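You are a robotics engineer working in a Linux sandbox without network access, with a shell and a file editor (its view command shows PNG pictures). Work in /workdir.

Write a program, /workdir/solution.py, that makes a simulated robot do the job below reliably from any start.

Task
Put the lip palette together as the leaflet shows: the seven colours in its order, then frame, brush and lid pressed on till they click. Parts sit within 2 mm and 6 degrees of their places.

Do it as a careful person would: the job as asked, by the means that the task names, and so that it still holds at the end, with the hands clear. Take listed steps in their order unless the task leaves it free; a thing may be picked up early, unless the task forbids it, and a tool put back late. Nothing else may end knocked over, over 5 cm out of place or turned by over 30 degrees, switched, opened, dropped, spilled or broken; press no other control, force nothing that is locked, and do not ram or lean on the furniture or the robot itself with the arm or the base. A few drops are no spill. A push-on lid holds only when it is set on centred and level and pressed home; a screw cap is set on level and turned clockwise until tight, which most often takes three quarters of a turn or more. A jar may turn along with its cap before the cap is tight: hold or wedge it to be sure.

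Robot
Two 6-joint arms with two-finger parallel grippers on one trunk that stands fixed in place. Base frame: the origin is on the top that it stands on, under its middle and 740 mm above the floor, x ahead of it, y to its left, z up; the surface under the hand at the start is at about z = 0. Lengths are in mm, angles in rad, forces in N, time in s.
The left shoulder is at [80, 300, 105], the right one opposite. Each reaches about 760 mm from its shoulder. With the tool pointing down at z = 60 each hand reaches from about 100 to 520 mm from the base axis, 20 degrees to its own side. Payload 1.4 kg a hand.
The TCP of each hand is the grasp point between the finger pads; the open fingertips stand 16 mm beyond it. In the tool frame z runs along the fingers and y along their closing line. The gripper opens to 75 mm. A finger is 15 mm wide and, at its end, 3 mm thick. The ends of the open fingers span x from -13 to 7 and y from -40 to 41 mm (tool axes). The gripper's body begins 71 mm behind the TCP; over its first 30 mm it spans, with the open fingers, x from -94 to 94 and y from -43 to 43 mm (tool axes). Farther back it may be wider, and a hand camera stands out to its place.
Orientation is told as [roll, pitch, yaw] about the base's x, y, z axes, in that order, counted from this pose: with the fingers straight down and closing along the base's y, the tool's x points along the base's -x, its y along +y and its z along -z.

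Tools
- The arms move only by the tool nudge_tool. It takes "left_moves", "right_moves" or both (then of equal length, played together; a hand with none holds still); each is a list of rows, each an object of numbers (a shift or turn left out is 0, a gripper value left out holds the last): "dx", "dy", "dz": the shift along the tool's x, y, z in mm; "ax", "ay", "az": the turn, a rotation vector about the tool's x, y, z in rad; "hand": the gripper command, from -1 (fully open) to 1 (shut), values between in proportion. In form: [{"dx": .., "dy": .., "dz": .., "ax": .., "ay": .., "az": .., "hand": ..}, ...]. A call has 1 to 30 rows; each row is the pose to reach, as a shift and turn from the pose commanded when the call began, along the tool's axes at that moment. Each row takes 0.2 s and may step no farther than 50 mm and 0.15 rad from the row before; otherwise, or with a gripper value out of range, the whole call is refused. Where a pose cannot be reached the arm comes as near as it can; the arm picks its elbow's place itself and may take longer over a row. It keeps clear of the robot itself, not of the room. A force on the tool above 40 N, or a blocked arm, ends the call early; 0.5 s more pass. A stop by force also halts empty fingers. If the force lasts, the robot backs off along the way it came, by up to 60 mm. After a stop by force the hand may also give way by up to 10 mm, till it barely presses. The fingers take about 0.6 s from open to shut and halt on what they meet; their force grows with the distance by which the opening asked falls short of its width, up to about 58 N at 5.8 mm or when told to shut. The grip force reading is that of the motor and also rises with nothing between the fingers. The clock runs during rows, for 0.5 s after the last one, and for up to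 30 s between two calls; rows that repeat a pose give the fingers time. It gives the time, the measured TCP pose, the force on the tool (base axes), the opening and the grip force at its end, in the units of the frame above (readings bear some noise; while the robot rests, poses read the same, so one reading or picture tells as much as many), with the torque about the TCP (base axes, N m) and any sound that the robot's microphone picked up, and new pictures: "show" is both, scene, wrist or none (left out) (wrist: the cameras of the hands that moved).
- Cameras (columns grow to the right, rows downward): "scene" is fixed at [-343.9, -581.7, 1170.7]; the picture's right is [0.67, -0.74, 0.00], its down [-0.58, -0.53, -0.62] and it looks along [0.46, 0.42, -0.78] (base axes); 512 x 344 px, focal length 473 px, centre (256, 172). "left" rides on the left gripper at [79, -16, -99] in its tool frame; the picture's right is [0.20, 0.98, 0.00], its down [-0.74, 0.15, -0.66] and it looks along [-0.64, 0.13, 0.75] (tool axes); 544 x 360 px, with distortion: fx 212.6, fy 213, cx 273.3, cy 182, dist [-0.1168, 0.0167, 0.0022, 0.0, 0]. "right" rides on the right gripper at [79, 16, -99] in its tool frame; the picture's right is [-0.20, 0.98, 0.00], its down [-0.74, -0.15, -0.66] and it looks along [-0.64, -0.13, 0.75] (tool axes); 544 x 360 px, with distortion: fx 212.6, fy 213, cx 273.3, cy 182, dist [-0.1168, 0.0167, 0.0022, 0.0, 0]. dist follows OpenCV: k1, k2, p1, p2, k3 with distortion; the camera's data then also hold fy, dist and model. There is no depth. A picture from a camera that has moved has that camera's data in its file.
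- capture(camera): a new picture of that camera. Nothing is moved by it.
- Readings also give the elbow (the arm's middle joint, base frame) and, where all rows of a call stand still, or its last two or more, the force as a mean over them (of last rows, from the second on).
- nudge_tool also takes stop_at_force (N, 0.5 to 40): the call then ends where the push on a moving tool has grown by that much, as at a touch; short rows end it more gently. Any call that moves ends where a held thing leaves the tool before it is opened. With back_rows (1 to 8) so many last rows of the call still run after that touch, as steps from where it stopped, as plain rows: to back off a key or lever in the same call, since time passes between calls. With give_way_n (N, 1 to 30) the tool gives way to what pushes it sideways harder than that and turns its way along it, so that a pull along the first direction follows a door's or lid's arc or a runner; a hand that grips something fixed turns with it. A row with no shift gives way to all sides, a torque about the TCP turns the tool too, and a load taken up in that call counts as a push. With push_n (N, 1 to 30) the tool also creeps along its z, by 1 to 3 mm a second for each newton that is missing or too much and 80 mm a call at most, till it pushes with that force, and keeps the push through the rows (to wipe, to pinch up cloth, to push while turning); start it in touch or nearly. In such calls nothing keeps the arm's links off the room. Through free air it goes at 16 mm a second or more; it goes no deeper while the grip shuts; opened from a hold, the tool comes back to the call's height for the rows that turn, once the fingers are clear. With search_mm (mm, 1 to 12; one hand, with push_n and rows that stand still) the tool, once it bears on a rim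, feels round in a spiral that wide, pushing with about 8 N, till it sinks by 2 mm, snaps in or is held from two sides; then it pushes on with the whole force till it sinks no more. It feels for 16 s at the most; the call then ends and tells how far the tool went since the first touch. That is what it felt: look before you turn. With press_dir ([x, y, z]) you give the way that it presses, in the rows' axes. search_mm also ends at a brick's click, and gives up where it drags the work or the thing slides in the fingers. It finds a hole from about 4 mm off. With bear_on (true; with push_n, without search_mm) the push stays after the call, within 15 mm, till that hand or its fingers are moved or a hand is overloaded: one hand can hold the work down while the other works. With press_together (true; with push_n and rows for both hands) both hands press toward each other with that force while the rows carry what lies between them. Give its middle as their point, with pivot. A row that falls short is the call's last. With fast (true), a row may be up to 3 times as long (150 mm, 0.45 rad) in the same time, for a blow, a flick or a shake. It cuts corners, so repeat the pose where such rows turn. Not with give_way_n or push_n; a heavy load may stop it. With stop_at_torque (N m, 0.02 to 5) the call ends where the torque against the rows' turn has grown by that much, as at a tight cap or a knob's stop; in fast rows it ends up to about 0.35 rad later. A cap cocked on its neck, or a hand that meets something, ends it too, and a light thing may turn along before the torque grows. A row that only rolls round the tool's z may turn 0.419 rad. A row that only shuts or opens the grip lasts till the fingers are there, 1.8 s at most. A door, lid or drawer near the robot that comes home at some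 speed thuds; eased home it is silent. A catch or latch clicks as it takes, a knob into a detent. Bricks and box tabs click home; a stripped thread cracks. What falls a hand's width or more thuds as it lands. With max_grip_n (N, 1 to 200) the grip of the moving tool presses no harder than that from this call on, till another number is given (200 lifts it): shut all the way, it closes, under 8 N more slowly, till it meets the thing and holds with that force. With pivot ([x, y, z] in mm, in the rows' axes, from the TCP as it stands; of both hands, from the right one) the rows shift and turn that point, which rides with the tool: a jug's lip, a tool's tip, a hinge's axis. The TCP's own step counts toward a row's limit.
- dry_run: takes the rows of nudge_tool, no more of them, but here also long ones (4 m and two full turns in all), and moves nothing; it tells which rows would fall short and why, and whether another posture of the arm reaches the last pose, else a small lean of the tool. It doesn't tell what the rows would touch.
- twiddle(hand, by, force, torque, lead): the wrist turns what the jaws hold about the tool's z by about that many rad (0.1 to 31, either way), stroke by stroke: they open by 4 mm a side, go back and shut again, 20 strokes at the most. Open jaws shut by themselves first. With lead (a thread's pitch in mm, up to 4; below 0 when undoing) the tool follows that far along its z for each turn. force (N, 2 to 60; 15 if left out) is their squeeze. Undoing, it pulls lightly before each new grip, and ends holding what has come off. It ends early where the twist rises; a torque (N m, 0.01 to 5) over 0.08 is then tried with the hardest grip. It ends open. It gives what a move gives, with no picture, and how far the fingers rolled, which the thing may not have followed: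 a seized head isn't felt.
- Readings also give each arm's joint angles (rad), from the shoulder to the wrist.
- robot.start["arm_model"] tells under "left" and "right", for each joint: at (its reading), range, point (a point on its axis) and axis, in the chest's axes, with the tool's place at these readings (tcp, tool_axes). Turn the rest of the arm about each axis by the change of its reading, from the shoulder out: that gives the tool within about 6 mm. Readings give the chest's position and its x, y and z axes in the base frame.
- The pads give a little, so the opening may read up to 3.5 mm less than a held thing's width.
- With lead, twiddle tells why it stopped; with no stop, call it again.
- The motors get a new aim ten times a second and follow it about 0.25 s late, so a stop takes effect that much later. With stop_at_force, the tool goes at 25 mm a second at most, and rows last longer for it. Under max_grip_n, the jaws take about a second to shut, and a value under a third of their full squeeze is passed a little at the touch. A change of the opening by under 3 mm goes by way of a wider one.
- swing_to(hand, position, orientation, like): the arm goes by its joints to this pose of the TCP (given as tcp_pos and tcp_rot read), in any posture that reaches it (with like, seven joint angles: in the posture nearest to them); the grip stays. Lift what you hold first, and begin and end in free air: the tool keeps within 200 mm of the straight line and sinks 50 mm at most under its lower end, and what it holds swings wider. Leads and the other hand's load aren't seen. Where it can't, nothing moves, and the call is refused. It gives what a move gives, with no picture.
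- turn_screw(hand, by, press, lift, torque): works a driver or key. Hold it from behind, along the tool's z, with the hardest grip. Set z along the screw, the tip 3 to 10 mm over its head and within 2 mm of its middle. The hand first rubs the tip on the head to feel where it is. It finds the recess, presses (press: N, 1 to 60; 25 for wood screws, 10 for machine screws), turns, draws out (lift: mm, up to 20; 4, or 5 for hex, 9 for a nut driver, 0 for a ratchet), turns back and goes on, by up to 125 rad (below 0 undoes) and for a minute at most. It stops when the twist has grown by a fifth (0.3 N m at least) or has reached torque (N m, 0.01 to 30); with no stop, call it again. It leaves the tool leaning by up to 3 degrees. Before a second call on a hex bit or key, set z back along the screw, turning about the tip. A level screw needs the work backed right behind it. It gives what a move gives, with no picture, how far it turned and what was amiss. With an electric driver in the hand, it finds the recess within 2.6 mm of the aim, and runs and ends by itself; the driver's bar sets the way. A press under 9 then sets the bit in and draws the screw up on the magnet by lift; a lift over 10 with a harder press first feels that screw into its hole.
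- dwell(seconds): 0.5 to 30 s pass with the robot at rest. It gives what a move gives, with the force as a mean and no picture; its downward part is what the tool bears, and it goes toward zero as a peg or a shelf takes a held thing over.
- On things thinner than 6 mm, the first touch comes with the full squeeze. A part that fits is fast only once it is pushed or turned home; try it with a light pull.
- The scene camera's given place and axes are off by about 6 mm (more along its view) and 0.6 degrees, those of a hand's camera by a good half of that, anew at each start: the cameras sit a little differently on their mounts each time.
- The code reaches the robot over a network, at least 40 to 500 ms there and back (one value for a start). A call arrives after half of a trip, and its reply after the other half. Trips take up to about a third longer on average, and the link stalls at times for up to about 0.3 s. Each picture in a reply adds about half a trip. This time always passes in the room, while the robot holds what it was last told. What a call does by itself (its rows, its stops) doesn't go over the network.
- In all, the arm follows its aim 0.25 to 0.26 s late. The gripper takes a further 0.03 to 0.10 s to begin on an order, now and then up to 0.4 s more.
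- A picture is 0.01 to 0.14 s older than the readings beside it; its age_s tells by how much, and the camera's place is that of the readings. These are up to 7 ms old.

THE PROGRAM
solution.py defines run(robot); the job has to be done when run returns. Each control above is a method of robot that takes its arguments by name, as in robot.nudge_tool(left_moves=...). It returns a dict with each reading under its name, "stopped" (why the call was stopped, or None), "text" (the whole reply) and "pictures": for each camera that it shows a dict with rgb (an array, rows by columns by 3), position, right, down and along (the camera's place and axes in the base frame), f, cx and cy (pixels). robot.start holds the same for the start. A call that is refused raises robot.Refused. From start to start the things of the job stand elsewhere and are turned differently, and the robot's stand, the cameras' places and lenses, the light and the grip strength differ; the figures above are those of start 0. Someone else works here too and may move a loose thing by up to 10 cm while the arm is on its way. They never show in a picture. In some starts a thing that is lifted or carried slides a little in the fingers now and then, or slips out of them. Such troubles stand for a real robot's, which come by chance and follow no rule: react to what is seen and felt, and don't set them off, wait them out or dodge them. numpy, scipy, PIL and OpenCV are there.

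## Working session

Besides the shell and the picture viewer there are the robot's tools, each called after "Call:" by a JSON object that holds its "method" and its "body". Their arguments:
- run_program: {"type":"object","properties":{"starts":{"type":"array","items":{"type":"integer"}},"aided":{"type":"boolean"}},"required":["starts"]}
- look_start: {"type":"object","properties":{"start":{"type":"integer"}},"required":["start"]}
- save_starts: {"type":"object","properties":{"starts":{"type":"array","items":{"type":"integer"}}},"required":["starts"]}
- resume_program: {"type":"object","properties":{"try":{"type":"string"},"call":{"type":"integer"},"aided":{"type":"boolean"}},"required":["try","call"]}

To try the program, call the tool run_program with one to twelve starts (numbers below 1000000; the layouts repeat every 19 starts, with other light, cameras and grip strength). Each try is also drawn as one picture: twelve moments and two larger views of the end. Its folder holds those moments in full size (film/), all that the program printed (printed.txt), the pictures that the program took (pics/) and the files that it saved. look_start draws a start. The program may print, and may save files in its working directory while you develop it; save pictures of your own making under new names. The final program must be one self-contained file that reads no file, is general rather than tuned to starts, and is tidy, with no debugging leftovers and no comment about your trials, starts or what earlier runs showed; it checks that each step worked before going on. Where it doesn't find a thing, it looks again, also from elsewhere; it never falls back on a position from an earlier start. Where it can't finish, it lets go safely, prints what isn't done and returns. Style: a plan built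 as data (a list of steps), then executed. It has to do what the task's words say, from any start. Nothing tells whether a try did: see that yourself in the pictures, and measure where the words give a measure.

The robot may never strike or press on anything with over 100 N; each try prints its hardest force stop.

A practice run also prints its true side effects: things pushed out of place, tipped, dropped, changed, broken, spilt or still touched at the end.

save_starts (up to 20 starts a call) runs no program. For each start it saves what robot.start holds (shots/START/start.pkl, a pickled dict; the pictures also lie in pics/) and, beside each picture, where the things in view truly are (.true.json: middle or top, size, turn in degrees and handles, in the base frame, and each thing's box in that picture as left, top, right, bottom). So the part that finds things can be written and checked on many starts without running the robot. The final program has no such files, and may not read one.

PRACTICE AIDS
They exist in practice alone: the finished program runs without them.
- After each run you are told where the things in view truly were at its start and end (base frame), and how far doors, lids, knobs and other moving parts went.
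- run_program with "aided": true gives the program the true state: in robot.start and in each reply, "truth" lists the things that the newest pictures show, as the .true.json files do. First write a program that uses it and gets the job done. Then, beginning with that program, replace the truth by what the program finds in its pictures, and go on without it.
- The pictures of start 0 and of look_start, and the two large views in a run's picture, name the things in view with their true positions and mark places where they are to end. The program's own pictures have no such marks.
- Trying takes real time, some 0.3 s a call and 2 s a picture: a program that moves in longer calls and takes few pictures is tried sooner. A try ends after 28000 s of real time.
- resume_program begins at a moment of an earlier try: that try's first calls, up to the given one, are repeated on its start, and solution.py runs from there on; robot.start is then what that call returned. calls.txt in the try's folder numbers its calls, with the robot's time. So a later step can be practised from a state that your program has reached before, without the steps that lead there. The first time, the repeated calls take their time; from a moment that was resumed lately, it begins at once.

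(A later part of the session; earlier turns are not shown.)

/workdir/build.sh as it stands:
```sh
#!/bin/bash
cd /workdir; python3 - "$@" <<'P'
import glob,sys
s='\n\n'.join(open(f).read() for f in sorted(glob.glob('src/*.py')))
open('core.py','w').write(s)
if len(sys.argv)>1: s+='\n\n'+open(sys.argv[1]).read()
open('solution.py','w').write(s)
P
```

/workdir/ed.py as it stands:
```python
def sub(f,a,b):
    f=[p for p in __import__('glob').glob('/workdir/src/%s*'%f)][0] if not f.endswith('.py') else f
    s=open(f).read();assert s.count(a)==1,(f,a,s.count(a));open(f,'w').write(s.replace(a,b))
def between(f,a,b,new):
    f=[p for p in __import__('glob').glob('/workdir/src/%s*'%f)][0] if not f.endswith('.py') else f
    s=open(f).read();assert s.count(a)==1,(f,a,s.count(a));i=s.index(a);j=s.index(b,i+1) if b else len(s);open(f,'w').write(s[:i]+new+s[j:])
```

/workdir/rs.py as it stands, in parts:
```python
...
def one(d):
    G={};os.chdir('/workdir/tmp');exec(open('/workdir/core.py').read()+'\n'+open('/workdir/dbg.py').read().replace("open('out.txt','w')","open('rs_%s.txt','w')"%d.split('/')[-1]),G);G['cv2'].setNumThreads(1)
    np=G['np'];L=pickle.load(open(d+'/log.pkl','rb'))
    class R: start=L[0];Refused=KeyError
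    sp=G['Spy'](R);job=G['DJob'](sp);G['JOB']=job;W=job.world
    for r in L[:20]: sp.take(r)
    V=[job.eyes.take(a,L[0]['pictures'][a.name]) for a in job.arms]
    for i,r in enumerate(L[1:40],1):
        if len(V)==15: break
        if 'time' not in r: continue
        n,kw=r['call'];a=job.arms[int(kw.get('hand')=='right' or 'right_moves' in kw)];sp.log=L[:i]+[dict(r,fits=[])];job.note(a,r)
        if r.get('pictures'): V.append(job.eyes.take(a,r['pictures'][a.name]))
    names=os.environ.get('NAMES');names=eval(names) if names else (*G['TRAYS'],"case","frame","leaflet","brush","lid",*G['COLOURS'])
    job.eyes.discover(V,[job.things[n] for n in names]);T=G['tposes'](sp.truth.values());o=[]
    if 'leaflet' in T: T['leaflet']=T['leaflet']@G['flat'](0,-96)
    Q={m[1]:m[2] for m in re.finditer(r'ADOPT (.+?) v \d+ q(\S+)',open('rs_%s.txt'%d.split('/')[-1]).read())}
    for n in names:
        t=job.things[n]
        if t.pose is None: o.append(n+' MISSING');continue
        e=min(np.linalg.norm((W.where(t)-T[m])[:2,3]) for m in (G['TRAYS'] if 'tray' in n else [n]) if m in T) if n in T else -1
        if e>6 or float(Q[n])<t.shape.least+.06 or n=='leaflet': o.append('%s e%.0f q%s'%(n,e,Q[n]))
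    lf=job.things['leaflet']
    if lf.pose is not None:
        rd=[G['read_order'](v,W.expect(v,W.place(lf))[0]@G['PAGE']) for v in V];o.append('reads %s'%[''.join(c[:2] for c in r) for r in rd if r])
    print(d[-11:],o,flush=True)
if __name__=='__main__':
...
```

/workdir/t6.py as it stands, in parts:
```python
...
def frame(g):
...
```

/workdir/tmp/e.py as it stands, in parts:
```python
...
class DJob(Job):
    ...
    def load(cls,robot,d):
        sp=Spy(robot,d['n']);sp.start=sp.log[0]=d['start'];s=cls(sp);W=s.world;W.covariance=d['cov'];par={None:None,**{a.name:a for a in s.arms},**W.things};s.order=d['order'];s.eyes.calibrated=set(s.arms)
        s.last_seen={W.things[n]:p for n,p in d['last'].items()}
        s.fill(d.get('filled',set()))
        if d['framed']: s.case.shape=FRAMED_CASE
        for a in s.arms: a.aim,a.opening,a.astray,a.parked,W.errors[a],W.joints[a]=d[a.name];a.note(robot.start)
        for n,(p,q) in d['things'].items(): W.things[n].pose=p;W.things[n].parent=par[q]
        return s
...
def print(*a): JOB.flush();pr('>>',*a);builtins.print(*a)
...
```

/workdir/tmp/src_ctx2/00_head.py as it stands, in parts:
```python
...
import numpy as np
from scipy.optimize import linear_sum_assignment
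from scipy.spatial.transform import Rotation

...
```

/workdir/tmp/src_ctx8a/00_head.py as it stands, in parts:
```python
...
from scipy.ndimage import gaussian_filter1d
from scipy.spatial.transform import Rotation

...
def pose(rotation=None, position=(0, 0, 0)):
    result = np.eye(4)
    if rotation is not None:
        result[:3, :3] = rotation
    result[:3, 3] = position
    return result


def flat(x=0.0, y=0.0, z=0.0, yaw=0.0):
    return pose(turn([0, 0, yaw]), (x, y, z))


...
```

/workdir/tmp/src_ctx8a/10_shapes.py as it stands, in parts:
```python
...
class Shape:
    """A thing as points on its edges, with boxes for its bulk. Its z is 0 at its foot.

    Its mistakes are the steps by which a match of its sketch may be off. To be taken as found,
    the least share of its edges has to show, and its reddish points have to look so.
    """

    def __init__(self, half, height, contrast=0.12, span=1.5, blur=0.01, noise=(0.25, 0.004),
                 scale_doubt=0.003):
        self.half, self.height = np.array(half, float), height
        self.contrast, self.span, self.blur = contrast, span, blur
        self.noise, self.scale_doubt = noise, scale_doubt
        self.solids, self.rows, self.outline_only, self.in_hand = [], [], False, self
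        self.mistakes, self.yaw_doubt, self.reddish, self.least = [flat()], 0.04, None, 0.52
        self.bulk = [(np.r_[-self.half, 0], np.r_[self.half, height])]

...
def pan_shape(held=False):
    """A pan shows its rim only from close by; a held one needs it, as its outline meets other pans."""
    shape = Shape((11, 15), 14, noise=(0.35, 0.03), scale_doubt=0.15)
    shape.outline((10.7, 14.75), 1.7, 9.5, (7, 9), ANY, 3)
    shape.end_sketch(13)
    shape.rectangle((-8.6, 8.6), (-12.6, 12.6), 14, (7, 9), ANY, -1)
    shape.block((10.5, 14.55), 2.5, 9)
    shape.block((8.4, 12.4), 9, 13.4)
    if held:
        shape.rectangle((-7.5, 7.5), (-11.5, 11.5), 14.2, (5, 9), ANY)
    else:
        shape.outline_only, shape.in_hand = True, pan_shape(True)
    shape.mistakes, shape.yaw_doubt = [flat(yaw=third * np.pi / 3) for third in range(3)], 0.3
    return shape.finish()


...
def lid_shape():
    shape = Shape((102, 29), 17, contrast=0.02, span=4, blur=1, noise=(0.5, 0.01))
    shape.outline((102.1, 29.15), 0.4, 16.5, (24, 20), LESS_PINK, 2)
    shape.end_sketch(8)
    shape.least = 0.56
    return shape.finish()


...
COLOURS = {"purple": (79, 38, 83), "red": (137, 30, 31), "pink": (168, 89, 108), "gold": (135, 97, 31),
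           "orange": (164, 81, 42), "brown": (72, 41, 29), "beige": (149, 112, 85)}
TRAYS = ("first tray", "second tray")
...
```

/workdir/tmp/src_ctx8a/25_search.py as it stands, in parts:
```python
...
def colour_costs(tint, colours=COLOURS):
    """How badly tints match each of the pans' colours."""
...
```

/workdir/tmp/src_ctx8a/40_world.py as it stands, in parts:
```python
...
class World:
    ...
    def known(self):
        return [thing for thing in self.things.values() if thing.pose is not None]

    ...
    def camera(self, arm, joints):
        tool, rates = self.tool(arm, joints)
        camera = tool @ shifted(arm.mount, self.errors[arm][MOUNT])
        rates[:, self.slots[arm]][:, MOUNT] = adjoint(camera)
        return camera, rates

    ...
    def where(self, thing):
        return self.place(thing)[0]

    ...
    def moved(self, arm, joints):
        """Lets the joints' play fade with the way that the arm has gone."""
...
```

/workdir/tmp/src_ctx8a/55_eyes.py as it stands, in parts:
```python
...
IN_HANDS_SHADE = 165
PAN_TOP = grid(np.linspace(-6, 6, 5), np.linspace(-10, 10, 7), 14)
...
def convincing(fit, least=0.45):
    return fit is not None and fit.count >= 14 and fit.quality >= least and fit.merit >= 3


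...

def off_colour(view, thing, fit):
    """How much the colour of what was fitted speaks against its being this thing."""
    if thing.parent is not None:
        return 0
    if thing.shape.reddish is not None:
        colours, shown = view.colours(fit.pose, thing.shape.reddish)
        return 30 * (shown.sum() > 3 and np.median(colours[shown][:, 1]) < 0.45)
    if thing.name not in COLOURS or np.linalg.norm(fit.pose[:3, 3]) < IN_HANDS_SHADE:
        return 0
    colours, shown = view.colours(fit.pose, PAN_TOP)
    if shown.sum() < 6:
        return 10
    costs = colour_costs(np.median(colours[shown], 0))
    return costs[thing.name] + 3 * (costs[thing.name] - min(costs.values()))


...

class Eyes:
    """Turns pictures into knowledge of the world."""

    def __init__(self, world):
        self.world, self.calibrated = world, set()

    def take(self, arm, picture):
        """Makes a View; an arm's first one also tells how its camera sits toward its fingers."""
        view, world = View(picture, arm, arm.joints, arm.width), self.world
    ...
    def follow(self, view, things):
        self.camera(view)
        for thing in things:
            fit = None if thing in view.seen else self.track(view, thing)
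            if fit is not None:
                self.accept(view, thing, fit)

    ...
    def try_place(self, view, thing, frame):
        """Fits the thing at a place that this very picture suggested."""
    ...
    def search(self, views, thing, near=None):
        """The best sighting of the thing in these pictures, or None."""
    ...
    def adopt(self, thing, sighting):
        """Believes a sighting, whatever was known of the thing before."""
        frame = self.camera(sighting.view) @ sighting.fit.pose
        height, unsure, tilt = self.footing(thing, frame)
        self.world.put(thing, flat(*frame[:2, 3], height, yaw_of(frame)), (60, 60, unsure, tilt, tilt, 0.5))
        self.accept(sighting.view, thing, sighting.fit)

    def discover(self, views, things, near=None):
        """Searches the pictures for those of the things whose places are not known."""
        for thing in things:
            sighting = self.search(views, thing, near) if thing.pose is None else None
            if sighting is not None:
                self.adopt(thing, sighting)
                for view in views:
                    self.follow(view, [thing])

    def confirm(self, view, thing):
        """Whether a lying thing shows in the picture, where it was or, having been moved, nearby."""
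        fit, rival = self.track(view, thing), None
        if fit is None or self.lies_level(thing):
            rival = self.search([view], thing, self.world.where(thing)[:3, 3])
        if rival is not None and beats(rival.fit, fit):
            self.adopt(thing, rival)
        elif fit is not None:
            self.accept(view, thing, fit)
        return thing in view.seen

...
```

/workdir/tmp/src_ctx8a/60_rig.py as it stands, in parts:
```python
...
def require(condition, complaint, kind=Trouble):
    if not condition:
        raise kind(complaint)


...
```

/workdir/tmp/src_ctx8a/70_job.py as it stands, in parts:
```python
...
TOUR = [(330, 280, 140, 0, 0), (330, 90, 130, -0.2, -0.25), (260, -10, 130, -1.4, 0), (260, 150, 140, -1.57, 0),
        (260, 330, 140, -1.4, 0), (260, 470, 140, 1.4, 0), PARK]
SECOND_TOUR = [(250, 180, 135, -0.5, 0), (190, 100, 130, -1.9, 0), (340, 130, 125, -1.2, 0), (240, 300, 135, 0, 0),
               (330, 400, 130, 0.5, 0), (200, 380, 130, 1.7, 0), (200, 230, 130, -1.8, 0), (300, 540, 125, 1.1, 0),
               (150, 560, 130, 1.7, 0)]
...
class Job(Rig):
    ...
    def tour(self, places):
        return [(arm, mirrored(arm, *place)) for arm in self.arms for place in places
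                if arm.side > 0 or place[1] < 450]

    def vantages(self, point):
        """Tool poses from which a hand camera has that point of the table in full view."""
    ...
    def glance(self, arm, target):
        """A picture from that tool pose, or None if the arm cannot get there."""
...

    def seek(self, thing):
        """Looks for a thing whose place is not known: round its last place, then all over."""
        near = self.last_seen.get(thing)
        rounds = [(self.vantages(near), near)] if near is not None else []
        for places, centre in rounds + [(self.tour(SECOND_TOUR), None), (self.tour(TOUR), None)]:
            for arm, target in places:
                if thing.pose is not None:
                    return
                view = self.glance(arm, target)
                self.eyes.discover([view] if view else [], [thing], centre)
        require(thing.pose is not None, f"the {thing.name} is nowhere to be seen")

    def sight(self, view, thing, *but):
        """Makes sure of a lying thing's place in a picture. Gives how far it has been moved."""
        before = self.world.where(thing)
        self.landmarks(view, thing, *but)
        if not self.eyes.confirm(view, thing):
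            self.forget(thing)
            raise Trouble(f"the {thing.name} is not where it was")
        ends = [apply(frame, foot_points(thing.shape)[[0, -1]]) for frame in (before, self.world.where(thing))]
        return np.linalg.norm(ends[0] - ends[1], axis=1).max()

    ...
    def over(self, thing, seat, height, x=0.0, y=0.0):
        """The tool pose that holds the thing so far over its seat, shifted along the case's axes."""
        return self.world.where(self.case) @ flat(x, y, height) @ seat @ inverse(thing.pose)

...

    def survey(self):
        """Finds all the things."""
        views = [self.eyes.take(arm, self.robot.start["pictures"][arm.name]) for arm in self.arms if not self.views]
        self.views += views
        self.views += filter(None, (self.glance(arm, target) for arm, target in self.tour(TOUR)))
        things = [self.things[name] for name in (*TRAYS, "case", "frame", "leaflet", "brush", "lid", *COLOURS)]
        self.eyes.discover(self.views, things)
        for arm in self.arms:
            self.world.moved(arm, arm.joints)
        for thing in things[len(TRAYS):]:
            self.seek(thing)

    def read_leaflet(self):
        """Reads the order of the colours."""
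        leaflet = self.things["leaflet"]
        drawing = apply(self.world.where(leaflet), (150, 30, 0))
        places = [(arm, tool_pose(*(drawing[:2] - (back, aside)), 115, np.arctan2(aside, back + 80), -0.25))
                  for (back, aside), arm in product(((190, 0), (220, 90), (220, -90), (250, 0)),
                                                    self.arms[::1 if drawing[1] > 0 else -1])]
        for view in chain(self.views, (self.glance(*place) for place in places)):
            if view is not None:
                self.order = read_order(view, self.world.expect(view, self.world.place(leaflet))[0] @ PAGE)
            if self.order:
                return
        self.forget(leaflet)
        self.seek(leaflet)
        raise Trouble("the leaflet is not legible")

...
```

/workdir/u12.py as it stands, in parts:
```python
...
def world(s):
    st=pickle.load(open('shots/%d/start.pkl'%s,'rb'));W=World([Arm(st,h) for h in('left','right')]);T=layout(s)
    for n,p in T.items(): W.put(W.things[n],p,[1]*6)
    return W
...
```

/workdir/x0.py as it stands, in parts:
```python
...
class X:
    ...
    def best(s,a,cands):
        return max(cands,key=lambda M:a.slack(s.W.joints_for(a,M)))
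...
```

View /workdir/tmp/a.png

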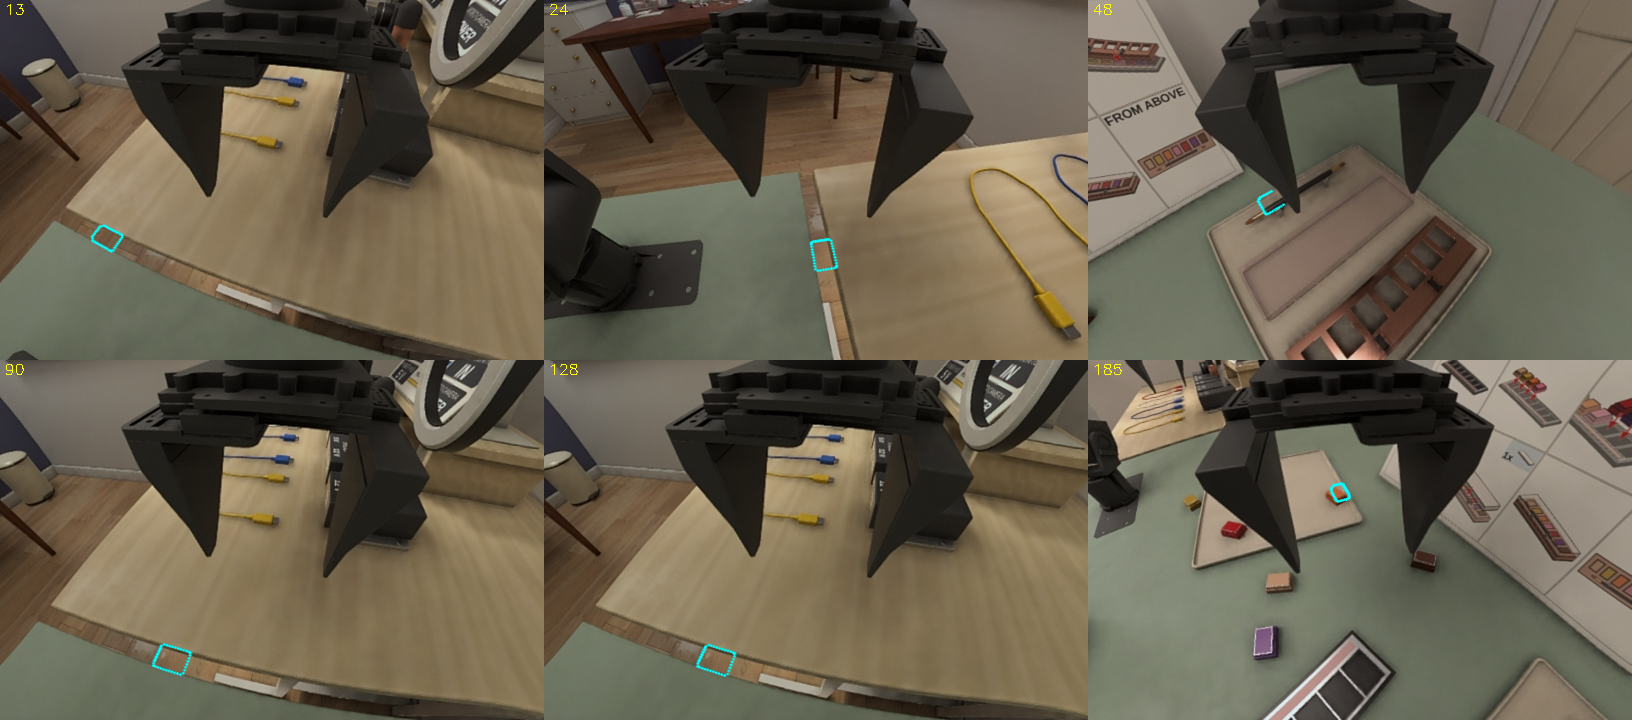

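```bash
cd /workdir && python3 - <<'E'
import glob,json,numpy as np
f=glob.glob('shots/0/pics/*.true.json');print(f)
P={}
for k in range(19):
    for f in glob.glob('shots/%d/**/*.true.json'%k,recursive=True):
        d=json.load(open(f));d=d if isinstance(d,list) else d.get('things',d)
        for t in d:
            P.setdefault('pan' if 'pan' in t['name'] else t['name'],set()).add((k,t['name'][:3],*map(int,t['centre'][:3])))
for n,v in P.items():
    a=np.array([x[2:] for x in v]);print(n,len(v),a.min(0),a.max(0))
print(sorted(P['pan'],key=lambda x:-x[3])[:8],sorted(P['pan'],key=lambda x:x[3])[:8])
E
grep -h "ADOPT" runs/02[4-8]*/out.txt | grep -E "ADOPT (beige|gold|red|purple)" | awk '{q=substr($5,2)+0; if (q<0.67) print}' | grep -v "028_start64" | cut -c1-120 | head -40
```

```text
['shots/0/pics/000_scene.true.json', 'shots/0/pics/000_right.true.json', 'shots/0/pics/000_left.true.json']
palette case 19 [ 173 -192    5] [391 279   5]
pan 130 [  90 -226    7] [462 679  12]
palette frame 19 [ 135 -395   10] [286 152  15]
lip brush 19 [ 383 -406   19] [453  32  19]
clear palette lid 19 [ 310 -413   13] [379  32  13]
cover tray 19 [ 296 -415   10] [365  32  10]
refill tray 19 [295 121   5] [359 535   5]
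palette leaflet 17 [ 550 -139  133] [621 134 133]
[(4, 'pur', 213, 679, 7), (17, 'pur', 364, 614, 12), (3, 'bei', 380, 547, 12), (3, 'bro', 92, 527, 7), (4, 'bei', 395, 492, 12), (17, 'gol', 159, 486, 7), (15, 'ora', 347, 484, 7), (17, 'ora', 441, 480, 12)] [(13, 'bro', 420, -226, 7), (11, 'ora', 170, -144, 7), (11, 'pin', 406, -133, 7), (7, 'bro', 448, -121, 7), (8, 'bei', 331, -118, 7), (14, 'ora', 460, -115, 7), (7, 'pur', 247, -108, 7), (18, 'pin', 387, -67, 7)]
   ADOPT beige v 12 q0.60 n54 m16 None -> [395.5 492.4   5. ] -10.0 [395.0, 492.0, 12.0] 169.0
   ADOPT gold v 36 q0.55 n45 m9 [316.7 296.6   5. ] -> [283.8 225.    5. ] 104.0 [284.0, 225.0, 12.0] -78.0
   ADOPT beige v 10 q0.61 n48 m14 None -> [430.1 338.7   5. ] 34.0 [427.0, 339.0, 12.0] 34.0
   ADOPT red v 10 q0.63 n54 m16 None -> [231.1 268.3  -0. ] -38.0 [232.0, 268.0, 7.0] 142.0
   ADOPT gold v 10 q0.62 n47 m15 None -> [335.4 399.1   5. ] -9.0 [336.0, 399.0, 12.0] -9.0
   ADOPT beige v 10 q0.62 n45 m14 None -> [143.9 348.8  -0. ] 130.0 [145.0, 349.0, 7.0] -47.0
   ADOPT red v 9 q0.66 n47 m16 None -> [173.1 143.2  -0. ] 23.0 [171.0, 141.0, 7.0] 24.0
   ADOPT purple v 12 q0.60 n54 m15 None -> [134.9 458.4  -0. ] 105.0 [135.0, 460.0, 7.0] -76.0
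   ADOPT red v 10 q0.65 n38 m13 None -> [199.6 362.2   5. ] 44.0 [201.0, 361.0, 12.0] -136.0
   ADOPT beige v 10 q0.64 n48 m16 None -> [392.8 347.8   5. ] 39.0 [392.0, 346.0, 12.0] 39.0
   ADOPT red v 17 q0.63 n45 m14 None -> [179.7  58.6  -0. ] -6.0 [180.0, 57.0, 7.0] 174.0
   ADOPT beige v 9 q0.62 n38 m12 None -> [205.6 190.1   5. ] 0.0 [205.0, 188.0, 12.0] 0.0
   ADOPT beige v 9 q0.55 n48 m12 None -> [425.4 196.4   5. ] 44.0 [428.0, 193.0, 12.0] 44.0
   ADOPT purple v 6 q0.66 n45 m16 None -> [292.8 346.    5. ] -7.0 [293.0, 348.0, 12.0] -7.0
   ADOPT red v 10 q0.60 n39 m11 None -> [204.4 278.2   5. ] 56.0 [202.0, 282.0, 12.0] -34.0
   ADOPT red v 10 q0.66 n42 m15 None -> [455.8 268.7  -0. ] 60.0 [457.0, 267.0, 7.0] -122.0
   ADOPT gold v 76 q0.62 n34 m10 [192.6  27.7  14.7] -> [199.2  11.   14.4] 8.0 [203.0, 0.0, 12.0] 104.0
   ADOPT beige v 10 q0.65 n48 m16 None -> [393.  345.2   5. ] 40.0 [392.0, 346.0, 12.0] 39.0
   ADOPT beige v 43 q0.62 n19 m4 None -> [233.  148.2   0. ] -1.0 [237.0, 148.0, 11.0] 13.0
   ADOPT beige v 56 q0.57 n18 m4 None -> [233.1 152.3   4.9] 2.0 [237.0, 148.0, 11.0] 13.0
   ADOPT beige v 72 q0.65 n18 m4 None -> [232.9 148.1   0. ] -1.0 [237.0, 148.0, 11.0] 13.0
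   ADOPT beige v 78 q0.53 n47 m11 None -> [236.8 150.3   4.8] 4.0 [237.0, 148.0, 11.0] 13.0
   ADOPT beige v 97 q0.57 n41 m11 None -> [261.6 191.9   5. ] 57.0 [263.0, 192.0, 11.0] 49.0
   ADOPT beige v 112 q0.54 n41 m10 None -> [261.8 191.7   5. ] 60.0 [263.0, 192.0, 11.0] 49.0
   ADOPT beige v 125 q0.54 n41 m10 None -> [261.5 191.6   5. ] 59.0 [263.0, 192.0, 11.0] 49.0
   ADOPT beige v 138 q0.58 n41 m12 None -> [261.7 191.7   5. ] 58.0 [263.0, 192.0, 11.0] 49.0
   ADOPT red v 103 q0.59 n47 m13 None -> [386.  230.2   5. ] 142.0 [387.0, 233.0, 12.0] 54.0
   ADOPT beige v 43 q0.60 n21 m4 None -> [237.4 144.3   5.1] -1.0 [378.0, 79.0, 11.0] -18.0
   ADOPT beige v 80 q0.52 n18 m3 None -> [ 245.7 -318.9    5. ] 100.0 [378.0, 79.0, 11.0] -18.0
   ADOPT beige v 90 q0.53 n40 m9 None -> [380.6  75.4   0. ] -22.0 [378.0, 79.0, 11.0] -18.0
   ADOPT gold v 111 q0.66 n38 m14 [270.7 -21.3  -0.4] -> [222.   21.8   0. ] 115.0 [223.0, 24.0, 7.0] 115.0
   ADOPT beige v 254 q0.65 n30 m10 None -> [423.3  51.3   6. ] 75.0 [418.0, 56.0, 16.0] -103.0
   ADOPT beige v 12 q0.57 n54 m14 None -> [395.1 492.    5. ] -10.0 [395.0, 492.0, 12.0] 169.0
   ADOPT beige v 13 q0.54 n40 m8 None -> [ 38.5 527.9  -0. ] 89.0 [284.0, -51.0, 7.0] -116.0
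   ADOPT beige v 24 q0.56 n45 m9 None -> [ 63.9 530.3  -0. ] 90.0 [284.0, -51.0, 7.0] -116.0
   ADOPT beige v 48 q0.56 n27 m7 None -> [ 450.2 -359.8    5. ] -2.0 [284.0, -51.0, 7.0] -116.0
   ADOPT beige v 90 q0.61 n45 m11 None -> [126.5 528.5  -0. ] 90.0 [284.0, -51.0, 7.0] -116.0
   ADOPT beige v 128 q0.60 n45 m11 None -> [126.7 527.8  -0. ] 90.0 [284.0, -51.0, 7.0] -116.0
   ADOPT beige v 150 q0.55 n27 m6 None -> [423.1  47.5   5. ] -11.0 [284.0, -51.0, 7.0] -116.0
   ADOPT beige v 185 q0.57 n26 m7 None -> [423.9  49.8   5. ] -12.0 [284.0, -51.0, 7.0] -116.0
```

```bash
cd /workdir && cat > tmp/pr.py <<'E'
# lists presses: per run and part the in-case true offset at the last picture before each press, and whether it clicked
import glob,re,sys
for f in sorted(sum((glob.glob('runs/%s*/out.txt'%p) for p in sys.argv[1:]),[])):
    step=0;o=[];last=None;down=False
    for l in open(f):
        if l.startswith('== step'):
            step=int(l.split()[2])
            if step in(10,11,12): o.append('|'+'FBL'[step-10])
        if step<10 or step>12: continue
        m=re.match(r'(\d+) [lr] (nu\S*) \[(.*?)\] Fz(\S+)',l)
        if not m: continue
        d=re.search(r'dC \[(.*?)\] (\S+)',l)
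        if m[2]=='nuP' and d and 'T?' not in l: last=(d[1].split(),d[2]);down=False
        if 'heard: snap' in l and last: o.append('%s,%s,%s/%s SNAP%s'%(*last[0],last[1],m[4]))
    print(f[5:16],*o)
E
python3 tmp/pr.py 024 025 026 027 028; grep -n "== step 10" -A62 runs/028_start43/out.txt | cut -c1-210
```

```text
024_start20 |F -0.1,-1.3,2.1/0.9 SNAP2 |B -1.7,-0.,2.2/-0.2 SNAP1 |L 0.2,-0.,0.4/-0.0 SNAP9
024_start23 |F -0.5,0.4,1.3/-0.0 SNAP1 |B -0.9,0.3,-0.3/-0.2 SNAP-0 |L -0.4,0.4,1.1/-0.0 SNAP11
024_start24 |F -0.4,-0.1,1.2/0.0 SNAP0 |B 1.2,-0.9,0.5/-0.8 SNAP-0 |L 0.8,1.6,-0.1/0.2 SNAP9
024_start25 |F 0.4,-1.4,1./0.2 SNAP3 |B 0.5,-0.4,3./0.1 SNAP1 |L -0.2,-1.9,-0.1/-0.0 SNAP10
024_start31 |F -1.2,0.4,1.7/-0.1 SNAP2 |B -0.5,-0.,2.9/-1.0 SNAP2 |L 0.6,-1.1,-0.4/-0.2 SNAP8
024_start35 |F
025_start26 |F 0.6,0.1,1.2/-0.2 SNAP2 |B 0.3,-0.4,2.4/-1.2 SNAP2 |L 0.5,-0.3,-1.5/-0.3 SNAP10
025_start27 |F
025_start28 |F
025_start29 |F -0.4,0.4,-0.3/0.1 SNAP1 |B -0.5,-0.4,2.1/-1.2 SNAP2 |L -0.2,0.2,-1.2/-0.9 SNAP9
025_start30 |F -0.3,-1.3,3.6/-0.1 SNAP2 |B -0.8,-0.2,2.7/0.0 SNAP-0 |L 0.6,-0.6,-0.7/-0.0 SNAP11
025_start32 |F -0.7,0.4,-0./-0.1 SNAP2 |B 0.6,0.2,2.8/-1.1 SNAP3 |L -1.,0.,-0.2/-0.1 SNAP14
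025_start33 |F -0.3,-1.7,3.7/-0.2 SNAP3 |B
025_start34 |F -0.1,0.5,1.6/0.8 SNAP1 |B -0.1,-0.1,1.1/-0.1 SNAP0 |L 1.3,-0.1,0.5/-0.0 SNAP10
025_start36 |F 0.4,0.6,0.4/-0.1 SNAP1 |B -1.,-0.3,0.6/-0.1 SNAP3 |L 0.2,-0.1,-1.3/0.0 SNAP13
025_start37 |F -1.3,-0.8,0.9/1.0 SNAP1 |B 1.,0.3,2.9/-0.0 SNAP2 |L -0.8,-0.6,-0.2/0.9 SNAP14
025_start54 |F 0.7,-0.4,0.9/-0.4 SNAP3 |B 1.,-0.2,2.5/-0.0 SNAP3 |L 0.1,-0.2,-0.4/0.2 SNAP10
026_start27 |F 0.1,-0.6,0.9/-0.8 SNAP0 |B -0.5,-0.6,3./-0.1 SNAP2 |L 1.2,-0.,0.4/0.1 SNAP10
026_start28 |F 1.5,-0.9,0.4/-0.0 SNAP4 |B 0.4,0.2,2.4/0.1 SNAP4 |L -0.7,-0.,-0.2/-0.1 SNAP10
026_start33 |F 0.7,-1.3,2.7/-0.3 SNAP3 |B 1.2,-0.3,0./-0.1 SNAP0 |L -0.9,-0.4,-0.3/-0.1 SNAP9
026_start36 |F -0.1,0.5,1.5/0.1 SNAP2 |B 0.1,-0.9,-0.9/0.7 SNAP1 |L 0.2,0.6,-0.7/0.2 SNAP9
027_start38 |F 0.1,0.,1./-0.1 SNAP2 |B -0.9,-0.7,2.1/-0.2 SNAP3 |L -0.3,0.1,1.2/-0.2 SNAP8
027_start40 |F 0.9,0.9,1.3/-0.1 SNAP2 |B
027_start41 |F 0.4,0.7,1.5/0.0 SNAP2 |B 2.,-1.6,2.8/-0.2 SNAP0 |L 0.1,0.9,2.8/-0.3 SNAP7
027_start43 |F
027_start44 |F -1.5,-0.7,1.5/-0.3 SNAP1 |B -0.1,-0.5,2.3/-1.2 SNAP0
027_start48 |F
028_start40 |F 1.2,0.,2.1/-0.1 SNAP1 |B 1.9,0.5,1.6/0.1 SNAP0 |L -1.2,0.6,-0.2/0.0 SNAP7
028_start41 |F
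028_start43 |F
028_start44 |F 0.7,-1.1,0.8/-1.0 SNAP1 |B 0.9,-0.2,2.1/-1.2 SNAP-1 |L 0.8,-0.8,-0.7/-0.0 SNAP8
028_start48
028_start57 |F 0.4,0.7,1./-0.2 SNAP0 |B -0.5,-0.6,1.8/-0.2 SNAP3 |L 0.8,1.,0.8/-1.2 SNAP10
028_start58 |F -0.9,1.,1.7/-0.0 SNAP2 |B -1.,-0.3,0.4/-0.1 SNAP-0 |L -0.2,-0.2,-0.7/0.0 SNAP10
028_start61 |F 0.3,-0.8,-0.1/0.0 SNAP2 |B -2.4,-0.5,-1./-0.1 SNAP5 |L -2.4,-0.5,-1./-0.1 SNAP0
028_start64
028_start69 |F -0.1,0.4,1.9/-0.2 SNAP1 |B -0.6,-0.8,3.4/-0.9 SNAP2 |L 0.2,-0.6,-0.5/-0.1 SNAP15
241:== step 10 ('press_on', 'frame') after call 191 t1378 
242-   PICK frame right lean 0.00 o 73.0 at [-21.2   0.   18.5]
243-192 r nuP [ 285.3 -284.2   67.9] Fz0 w75  fra:0.60/185 | T [ 286 -306    5] -91 t0 d [-2.  -0.6 -0.2] -0.6
244-193 r nuP [ 284.3 -284.6   40.4] Fz0 w75  fra:0.59/185 | T [ 286 -306    5] -91 t0 d [-2.2 -0.6 -0.2] -0.6
245-194 r nu [ 283.7 -285.4   25.3] Fz2 w75  | T [ 286 -306    5] -91 t0 d [-2.2 -0.6 -0.2] -0.6
246-195 r nu [ 284.3 -285.9   24.6] Fz1 w57  | T [ 286 -306    5] -91 t0 d [-2.2 -0.6 -0.2] -0.5
247-196 r nuP [ 284.  -286.4   49.8] Fz-1 w57  fra:0.60/177 | T [ 285 -307   30] -91 t0 d [-2.4 -0.7  0.1] -0.8
248-197 r nu [285.2   3.9  51.4] Fz0 w57  | T [297  22  31] 63 t1 inC [ 1.5 65.3] dC [-1.5  1.4  0.5] 0.6
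249-198 r nuP [286.1   3.5  50.7] Fz0 w57  fra:0.61/177 cas:0.53/106 | T [296  22  30] 63 t1 inC [ 1.1 66.2] dC [-0.8 -1.6  0.6] 0.9
250-199 r nuP [283.7   2.7  43. ] Fz-1 w57  fra:0.60/176 cas:0.48/118/m12 | T [294  22  23] 63 t1 inC [ 0.2 68. ] dC [-1.2 -2.   0.7] 0.6
251-200 r nu [337.1 -23.5  45.7] Fz-1 w57  | T [346  -4  26] 63 t1 inC [-0.4  9.8] dC [-0.1 -1.7  0.5] 0.9
252-   FAULT frame 1.0
253-201 r nu [337.1 -23.3  45.8] Fz-0 w66  | T [346  -4   4] 63 t9 inC [-0.4  9.8] dC [ 0.1 -1.8 22.5] 0.9
254-202 r nu [337.1 -23.4  45.6] Fz-0 w0  | T [346  -4   4] 63 t9 inC [-0.4  9.8] dC [ 0.  -1.7 22.4] 1.2
255->> press_on: injected slip
256-203 r nu [337.1 -23.4  45.6] Fz-0 w0  | T [346  -4   4] 63 t9 inC [-0.4  9.8]
257-204 r nu [337.1 -23.4  45.6] Fz-0 w14  | T [346  -4   4] 63 t9 inC [-0.4  9.8]
258-205 r nu [336.3 -24.8  75.8] Fz-1 w14  | T [346  -4   4] 63 t9 inC [-0.4  9.8]
259-206 r nu [336.3 -24.7  75.8] Fz-0 w14  | T [346  -4   4] 63 t9 inC [-0.4  9.8]
260-207 r sw [336.5 -23.7  77.8] Fz-0 w14  | T [346  -4   4] 63 t9 inC [-0.4  9.8]
261-   ADOPT frame v 208 q0.66 n139 m49 None -> [346.   -5.5  11.6] 63.0 [346.0, -4.0, 18.0] 63.0
262-208 r nuP [303.5 -48.2 119.6] Fz2 w14  !cas:0.33/154 | T [346  -4   4] 63 t9 inC [-0.4  9.8] dC [-1.3 -0.8  7.4] 0.8
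263-   PICK frame left lean 0.00 o 73.0 at [21.2 -0.  18.5]
264-209 r nu [ 304.8 -527.1  127.1] Fz-0 w14  | T [346  -4   4] 63 t9 inC [-0.4  9.8] dC [-1.3 -0.8  7.4] 0.8
265-210 r nu [ 210.7 -590.3  130.7] Fz1 w14  | T [346  -4   4] 63 t9 inC [-0.4  9.8] dC [-1.3 -0.8  7.4] 0.8
266-211 l nu [409.6 141.1  87.1] Fz0 w75  | T [346  -4   4] 63 t9 inC [-0.4  9.8] dC [-1.3 -0.8  7.4] 0.8
267-212 l nuP [349.1  18.1  74.2] Fz-0 w75  cas:0.78/30 fra:0.60/149/m10 | T [346  -4   4] 63 t9 inC [-0.4  9.8] dC [-2.2 -2.   6.6] 0.9
268-213 l nuP [351.2  15.7  47.1] Fz-0 w75  fra:0.58/136 | T [346  -4   4] 63 t9 inC [-0.4  9.8] dC [-2.1 -2.3  5.8] 0.9
269-214 l nu [353.4  14.8  28. ] Fz1 w75  | T [346  -4   4] 63 t9 inC [-0.4  9.8] dC [-2.1 -2.3  5.8] 0.9
270-215 l nu [353.2  14.3  28.2] Fz-0 w57  | T [346  -4   4] 63 t9 inC [-0.4  9.8] dC [-2.1 -1.8  5.7] 0.9
271-216 l nuP [350.6  17.3  51.7] Fz1 w57  fra:0.65/173 | T [343  -2  27] 63 t8 inC [ 0.1 13.4] dC [-0.9 -1.5  5.3] 1.2
272-   SETDOWN [220.   0.   0.]
273-217 l nuP [234.8  16.7  41.8] Fz-2 w57  cas:0.52/139 fra:0.66/173 | T [221   0  21] 45 t2 d [-0.3  1.7  2.6] -0.3
274-218 l nu [234.4  16.9  20.2] Fz4 w57  | T [220   0   0] 46 t3 d [-0.5  0.9  0. ] -0.8
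275-219 l nu [234.2  16.2  16.9] Fz1 w70  | T [220   0   0] 46 t0 d [-0.5  0.9  0. ] -0.8
276-220 l nuP [233.9  16.1  45.2] Fz1 w70  cas:0.52/139 fra:0.62/182 | T [220   0   0] 46 t0 d [-1.2  1.2  0.2] -0.9
277-   PICK frame left lean 0.00 o 73.0 at [21.2 -0.  18.5]
278-221 l nuP [233.1  16.5  63.5] Fz0 w75  cas:0.50/148/m8 fra:0.63/181 | T [220   0   0] 46 t0 d [-1.2  1.4  0.3] -1.0
279-222 l nuP [233.1  16.6  35.9] Fz0 w75  cas:0.52/138 fra:0.60/182 | T [220   0   0] 46 t0 d [-1.2  1.5  0.4] -1.0
280-223 l nu [233.8  16.9  18.7] Fz0 w75  | T [220   0   0] 46 t0 d [-1.2  1.5  0.4] -1.0
281-224 l nu [233.3  16.6  18.7] Fz1 w57  | T [220   0   0] 46 t0 d [-1.5  1.8  0.4] -1.1
282-225 l nuP [233.1  17.4  43.1] Fz0 w57  fra:0.64/172 SLID[-0.  -0.2  0.4  1.7  0.   0. ] cas:0.52/132 | T [219   0  25] 46 t0 d [-1.   2.4  0.4] -1.2
283-226 l nuP [302.8  43.   47.1] Fz0 w57  fra:0.65/172 cas:0.51/105 | T [295  23  27] 64 t1 inC [ 1.6 67.5] dC [-1.2  0.5  2.7] 0.1
284-227 l nuP [302.3  42.9  41. ] Fz-0 w57  fra:0.66/172 cas:0.43/117/m15 | T [295  23  21] 64 t2 inC [ 1.6 67.5] dC [-1.1 -0.6  2.8] 0.2
285-228 l nuP [361.   11.8  38.4] Fz-1 w57  fra:0.61/172 | T [353  -7  19] 63 t1 inC [0.  2.2] dC [-0.4 -0.6  1.8] 0.8
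286-229 l nu [362.5  11.8  24.7] Fz-0 w57  | T [354  -8   5] 64 t2 inC [-0.4  0.9] dC [ 0.8 -0.9  2.2] 0.1
287-230 l nu [362.3  11.6  24.1] Fz4 w57  | T [354  -8   5] 64 t3 inC [-0.4  0.9] dC [ 0.6 -1.   1.6] 0.1
288-231 l nu [362.9  12.1  24.2] Fz6 w57  | T [354  -8   5] 63 t3 inC [-0.4  0.9] dC [ 1.3 -1.3  1.6] 1.1
289-232 l nu [362.9  12.1  23.9] Fz8 w57  | T [354  -8   5] 63 t3 inC [-0.4  0.9] dC [ 1.2 -1.4  1.3] 1.2
290-233 l nu [362.6  12.1  23.4] Fz9 w57  | T [354  -7   5] 63 t3 inC [0.5 1.3] dC [ 0.2 -1.7  0.9] 1.2
291-234 l nu [362.5  12.1  23.1] Fz12 w57  | T [354  -7   5] 63 t3 inC [0.5 1.3] dC [ 0.2 -1.7  0.5] 1.2
292-235 l nu [362.7  12.1  22.7] Fz16 w57  | T [354  -7   5] 63 t4 inC [0.5 1.3] dC [ 0.3 -1.9  0.1] 1.3
293-236 l nu [361.9  12.   41.7] Fz-0 w57  | T [355  -7  22] 63 t1 inC [0.9 0.4] dC [-0.6  0.3  2.1] 1.0
294-237 l nuP [300.7  43.2  46.2] Fz0 w57  fra:0.66/172 cas:0.46/121/m10 | T [292  24  27] 63 t1 inC [ 1.1 70.7] dC [-1.6 -2.   1. ] 0.8
295-238 l nuP [301.8  42.6  40.8] Fz-0 w57  fra:0.66/172 cas:0.45/119 | T [293  24  23] 63 t1 inC [ 1.6 69.8] dC [-1.6 -1.6  0.7] 1.0
296-239 l nuP [360.7  11.   43. ] Fz-2 w57  fra:0.62/172 | T [353  -8  25] 63 t2 inC [-0.9  1.8] dC [-0.3 -0.4  0.6] 0.9
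297-240 l nu [362.5  11.2  23.5] Fz1 w57  | T [355  -7   5] 64 t2 inC [0.9 0.4] dC [-1.  -0.7  1.2] 0.0
298-241 l nu [362.3  11.2  23.4] Fz5 w57  | T [355  -7   5] 64 t3 inC [0.9 0.4] dC [-1.1 -0.8  1. ] 0.1
299-242 l nu [363.3  12.5  22.7] Fz4 w57  | T [355  -7   5] 64 t3 inC [0.9 0.4] dC [ 0.5 -1.   0.3] 0.2
300-243 l nu [363.   11.8  22.8] Fz8 w57  | T [355  -7   5] 63 t3 inC [0.9 0.4] dC [-0.3 -1.2  0.4] 1.1
301-244 l nu [363.2  11.9  22.8] Fz11 w57  | T [355  -7   5] 63 t3 inC [0.9 0.4] dC [-0.  -1.4  0.4] 1.1
302-245 l nu [362.9  11.9  22.3] Fz14 w57  | T [355  -7   5] 63 t3 inC [0.9 0.4] dC [-0.1 -1.3 -0.1] 1.2
303-246 l nu [360.6  11.   39.6] Fz-0 w57  | T [353  -7  21] 63 t1 inC [0.  2.2] dC [-1.1 -0.8  1.1] 1.0
```

```bash
cd /workdir && cat > tmp/ed1.py <<'E'
from ed import *
sub('00','from scipy.spatial','from scipy.optimize import linear_sum_assignment\nfrom scipy.spatial')
sub('10','''    Its mistakes are the steps by which a match of its sketch may be off. To be taken as found,
    the least share of its edges has to show, and its reddish points have to look so.
''','''    Its mistakes are the steps by which a match of its sketch may be off. To be taken as found,
    the least share of its edges has to show (by a margin more, if a search is to end early on
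    it), and its reddish points have to look so.
''')
sub('10','''self.mistakes, self.yaw_doubt, self.reddish, self.least = [flat()], 0.04, None, 0.52''',
'''self.mistakes, self.yaw_doubt, self.reddish = [flat()], 0.04, None
        self.least, self.margin = 0.52, 0.0''')
sub('10','''for third in range(3)], 0.3
''','''for third in range(3)], 0.3
    shape.margin = 0.12
''')
sub('10','shape.least = 0.56','shape.least, shape.margin = 0.56, 0.07')
between('55','def off_colour','class Eyes','''def top_costs(view, frame):
    """How badly a pan's top matches each colour, or None if it does not show in a fair light."""
    colours, shown = view.colours(frame, PAN_TOP)
    return colour_costs(np.median(colours[shown], 0)) if shown.sum() >= 6 else None


def off_colour(view, thing, fit):
    """How much the colour of what was fitted speaks against its being this thing."""
    if thing.parent is not None:
        return 0
    if thing.shape.reddish is not None:
        colours, shown = view.colours(fit.pose, thing.shape.reddish)
        return 30 * (shown.sum() > 3 and np.median(colours[shown][:, 1]) < 0.45)
    if thing.name not in COLOURS or np.linalg.norm(fit.pose[:3, 3]) < IN_HANDS_SHADE:
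        return 0
    costs = top_costs(view, fit.pose)
    return costs[thing.name] + 3 * (costs[thing.name] - min(costs.values())) if costs else 10


def shows_pan(view, frame, colour):
    """Whether the top of a pan of that colour shows at a pose given in the camera's axes."""
    colours, shown = view.colours(frame, PAN_TOP)
    if shown.mean() < 0.8 or np.linalg.norm(frame[:3, 3]) > 300:
        return False
    costs = top_costs(view, frame)
    return (colours[shown][:, 1] > 0.42).mean() > 0.85 and costs[colour] < min(min(costs.values()) + 2, 30)


''')
sub('55',"or None if it does not show in a fair light.","or None if it does not show.")
between('55','    def discover','    def confirm','''    def discover(self, views, things, near=None, plainly=False):
        """Searches the pictures for those of the things whose places are not known."""
        for thing in things:
            sighting = self.search(views, thing, near) if thing.pose is None else None
            if sighting is not None and sighting.fit.quality >= thing.shape.least + plainly * thing.shape.margin:
                self.adopt(thing, sighting)
                for view in views:
                    self.follow(view, [thing])

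    def sort_pans(self, views):
        """Deals the colours out anew among the pans, as suits all the pictures best."""
        pans, names = [self.world.things[name] for name in COLOURS], list(COLOURS)
        totals = -np.eye(len(pans))
        for view, (pan, total) in product(views, zip(pans, totals)):
            self.camera(view)
            fit = self.fit(view, pan)[0] if pan.pose is not None else None
            costs = top_costs(view, fit.pose) if convincing(fit, pan.shape.least) else None
            if costs:
                total += np.minimum(list(costs.values()), 30)
        for pan, column in zip(pans, linear_sum_assignment(totals)[1]):
            pan.name, self.world.things[names[column]] = names[column], pan

''')
between('70','    def seek(self','    def sight(','''    def seek(self, thing):
        """Looks for a thing whose place is not known: round its last place, then all over."""
        near = self.last_seen.get(thing)
        rounds = [(self.vantages(near), near)] if near is not None else []
        for places, centre in rounds + [(self.tour(SECOND_TOUR) + self.tour(TOUR), None)]:
            views = []
            for place in places:
                if thing.pose is not None:
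                    return
                if view := self.glance(*place):
                    self.eyes.discover([view], [thing], centre, plainly=True)
                    views.append(view)
            self.eyes.discover(views, [thing], centre)
        require(thing.pose is not None, f"the {thing.name} is nowhere to be seen")

''')
between('70','    def survey(self','    def read_leaflet','''    def survey(self):
        """Finds all the things."""
        if not self.views:
            self.views = [self.eyes.take(arm, self.robot.start["pictures"][arm.name]) for arm in self.arms]
        self.views += filter(None, starmap(self.glance, self.tour(TOUR)))
        names = ("case", "frame", "leaflet", "brush", "lid", *COLOURS)
        self.eyes.discover(self.views, [self.things[name] for name in TRAYS + names])
        self.eyes.sort_pans(self.views)
        for arm in self.arms:
            self.world.moved(arm, arm.joints)
        for name in names:
            self.seek(self.things[name])

''')
E
python3 tmp/ed1.py && ./build.sh && python3 -c "import sys;print(sys.version)" && cat > tmp/ed2.py <<'E'
from ed import *
sub('/workdir/rs.py',"job.eyes.discover(V,[job.things[n] for n in names]);","""job.eyes.discover(V,[job.things[n] for n in names]);lsa=G['linear_sum_assignment'];TT=[]
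    def spy(t):
        r=lsa(t);best=t[r].sum();alts=[]
        for i in range(7):
            u=t.copy();u[i,r[1][i]]=1e5;alts.append(u[lsa(u)].sum()-best)
        TT.append('perm %s margin %.0f %s own %s'%(r[1],min(alts),[list(G['COLOURS'])[i][:3] for i in np.argsort(alts)[:2]],t[r].round().astype(int)));return r
    G['linear_sum_assignment']=spy;job.eyes.sort_pans(V);""")
sub('/workdir/rs.py',"print(d[-11:],o,","print(d[-11:],TT,o,")
sub('/workdir/rs.py',"if e>6 or float(Q[n])<t.shape.least+.06 or n=='leaflet': o.append('%s e%.0f q%s'%(n,e,Q[n]))","if e>6 or float(Q.get(n,0))<t.shape.least+.06: o.append('%s e%.0f q%s'%(n,e,Q.get(n)))")
sub('/workdir/rs.py',"    if lf.pose is not None:","    if 0:")
E
python3 tmp/ed2.py; time python3 rs.py 028_start64 028_start61 025_start32 024_start35
```

```text
3.13.15 (main, Aug  5 2026, 12:25:43) [GCC 15.3.0]
028_start64 ["perm [0 1 2 6 4 5 3] margin 1 ['bei', 'bro'] own [ 0  0  2  4  1 -1  0]"] ['gold e382 q0.77', 'beige e1 q0.53']
028_start61 ["perm [0 1 2 3 4 5 6] margin 26 ['bei', 'ora'] own [ 1  0  0  6  5 -1 -1]"] ['beige e0 q0.57']
025_start32 ["perm [0 1 2 3 4 5 6] margin 21 ['bei', 'ora'] own [5 4 5 5 2 0 0]"] ['beige e3 q0.57']
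024_start35 ["perm [0 1 2 3 4 5 6] margin 2 ['pin', 'ora'] own [-1  0 -1  0 -1 -1 -1]"] []
real	1m52.066s
user	3m31.139s
sys	0m2.943s
```

```bash
cd /workdir && cat > tmp/ed3.py <<'E'
from ed import *
sub('/workdir/rs.py',"        r=lsa(t);","        os.environ.get('MAT') and print(t.round().astype(int));r=lsa(t);")
E
python3 tmp/ed3.py; MAT=1 python3 rs.py 028_start64 024_start35; grep -c . tmp/rs_024_start35.txt; grep ADOPT tmp/rs_024_start35.txt | cut -c1-120
```

```text
[[-1 30 30 30 30 30 30]
 [30  0 30 30 30 30 30]
 [ 0  0 -1  0  0  0  0]
 [90 90 90  0 90 90 90]
 [ 0  0  0  0 -1  0  0]
 [ 0  0  0  0  0 -1  0]
 [30 26 30  7  9 19 -1]]
024_start35 ["perm [0 1 2 3 4 5 6] margin 2 ['pin', 'ora'] own [-1  0 -1  0 -1 -1 -1]"] []
[[  0  30  30  30  30  30  30]
 [ 60   0  60  60  60  60  60]
 [ 75  50   2  90  90  90  90]
 [120 111 120  30  42  68   4]
 [ 30  30  30  30   1  19  30]
 [  0   0   0   0   0  -1   0]
 [  0   0   0   0   0   0  -1]]
028_start64 ["perm [0 1 2 6 4 5 3] margin 1 ['bei', 'bro'] own [ 0  0  2  4  1 -1  0]"] ['gold e382 q0.77', 'beige e1 q0.53']
14
   ADOPT first tray v 6 q0.71 n58 m23 None -> [351.6 434.5  -0. ] -1.0 [355.0, -93.0, 10.0] -95.0
   ADOPT second tray v 7 q0.70 n39 m15 None -> [355.5 -92.4   0. ] 85.0 [345.0, 435.0, 5.0] -90.0
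   ADOPT case v 10 q0.60 n250 m73 None -> [335.  187.1  -0. ] -66.0 [334.0, 188.0, 5.0] -66.0
   ADOPT frame v 9 q0.72 n139 m57 None -> [132.6  44.2  -0.1] 97.0 [135.0, 44.0, 10.0] 97.0
   ADOPT leaflet v 6 q0.70 n52 m20 None -> [520.9 133.8   0.1] -90.0 [618.0, 134.0, 133.0] -89.0
   ADOPT brush v 7 q0.80 n60 m30 None -> [ 444.5 -103.    17.3] 85.0 [442.0, -101.0, 19.0] -95.0
   ADOPT lid v 7 q0.81 n92 m46 None -> [370.2 -94.2   5. ] 85.0 [369.0, -94.0, 13.0] -95.0
   ADOPT purple v 0 q0.86 n54 m29 None -> [404.8 369.9   5. ] 90.0 [405.0, 370.0, 12.0] 90.0
   ADOPT red v 10 q0.74 n54 m23 None -> [231.3 268.2  -0. ] 142.0 [232.0, 268.0, 7.0] 142.0
   ADOPT pink v 0 q0.84 n48 m26 None -> [438.7 125.1   0. ] 12.0 [438.0, 126.0, 7.0] -169.0
   ADOPT gold v 10 q0.71 n47 m19 None -> [335.6 399.1   5. ] -9.0 [336.0, 399.0, 12.0] -9.0
   ADOPT orange v 0 q0.88 n40 m23 None -> [430.  465.7   5. ] 108.0 [430.0, 465.0, 12.0] -72.0
   ADOPT brown v 12 q0.73 n40 m17 None -> [ 90.6 437.4  -0. ] 85.0 [90.0, 437.0, 7.0] -95.0
   ADOPT beige v 10 q0.69 n45 m17 None -> [144.7 348.3   0. ] 133.0 [145.0, 349.0, 7.0] -47.0
```

```bash
cd /workdir && cat > tmp/ed4.py <<'E'
from ed import *
sub('55','''            self.camera(view)
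            fit = self.fit(view, pan)[0] if pan.pose is not None else None
            costs = top_costs(view, fit.pose) if convincing(fit, pan.shape.least) else None
            if costs:
''','''            fit = pan.pose is not None and self.try_place(view, pan, self.world.where(pan))
            if costs := fit and top_costs(view, fit.pose):
''')
E
python3 tmp/ed4.py; ./build.sh; MAT=1 python3 rs.py 028_start64 024_start35
```

```text
[[  2 120 119 120 120 120 120]
 [ 90   3  90  90  90  90  90]
 [186 119   6 210 210 210 210]
 [120 120 120   1 120 120 120]
 [150 150 150 150   4 150 150]
 [ 30  19  30  30  23   1  15]
 [ 30  26  30   7   9  19  -1]]
024_start35 ["perm [0 1 2 3 4 5 6] margin 34 ['bei', 'bro'] own [ 2  3  6  1  4  1 -1]"] []
[[  2 120 120 120 120 120 120]
 [180   6 180 180 180 180 180]
 [127  84   4 150 150 150 150]
 [270 237 270  62  96 165  10]
 [240 240 240 240   8 217 240]
 [180 180 180 180 142   7 143]
 [ 30  30  30   9  18  12   2]]
028_start64 ["perm [0 1 2 6 4 5 3] margin 45 ['gol', 'bei'] own [ 2  6  4 10  8  7  9]"] ['gold e382 q0.77', 'beige e1 q0.53']
```

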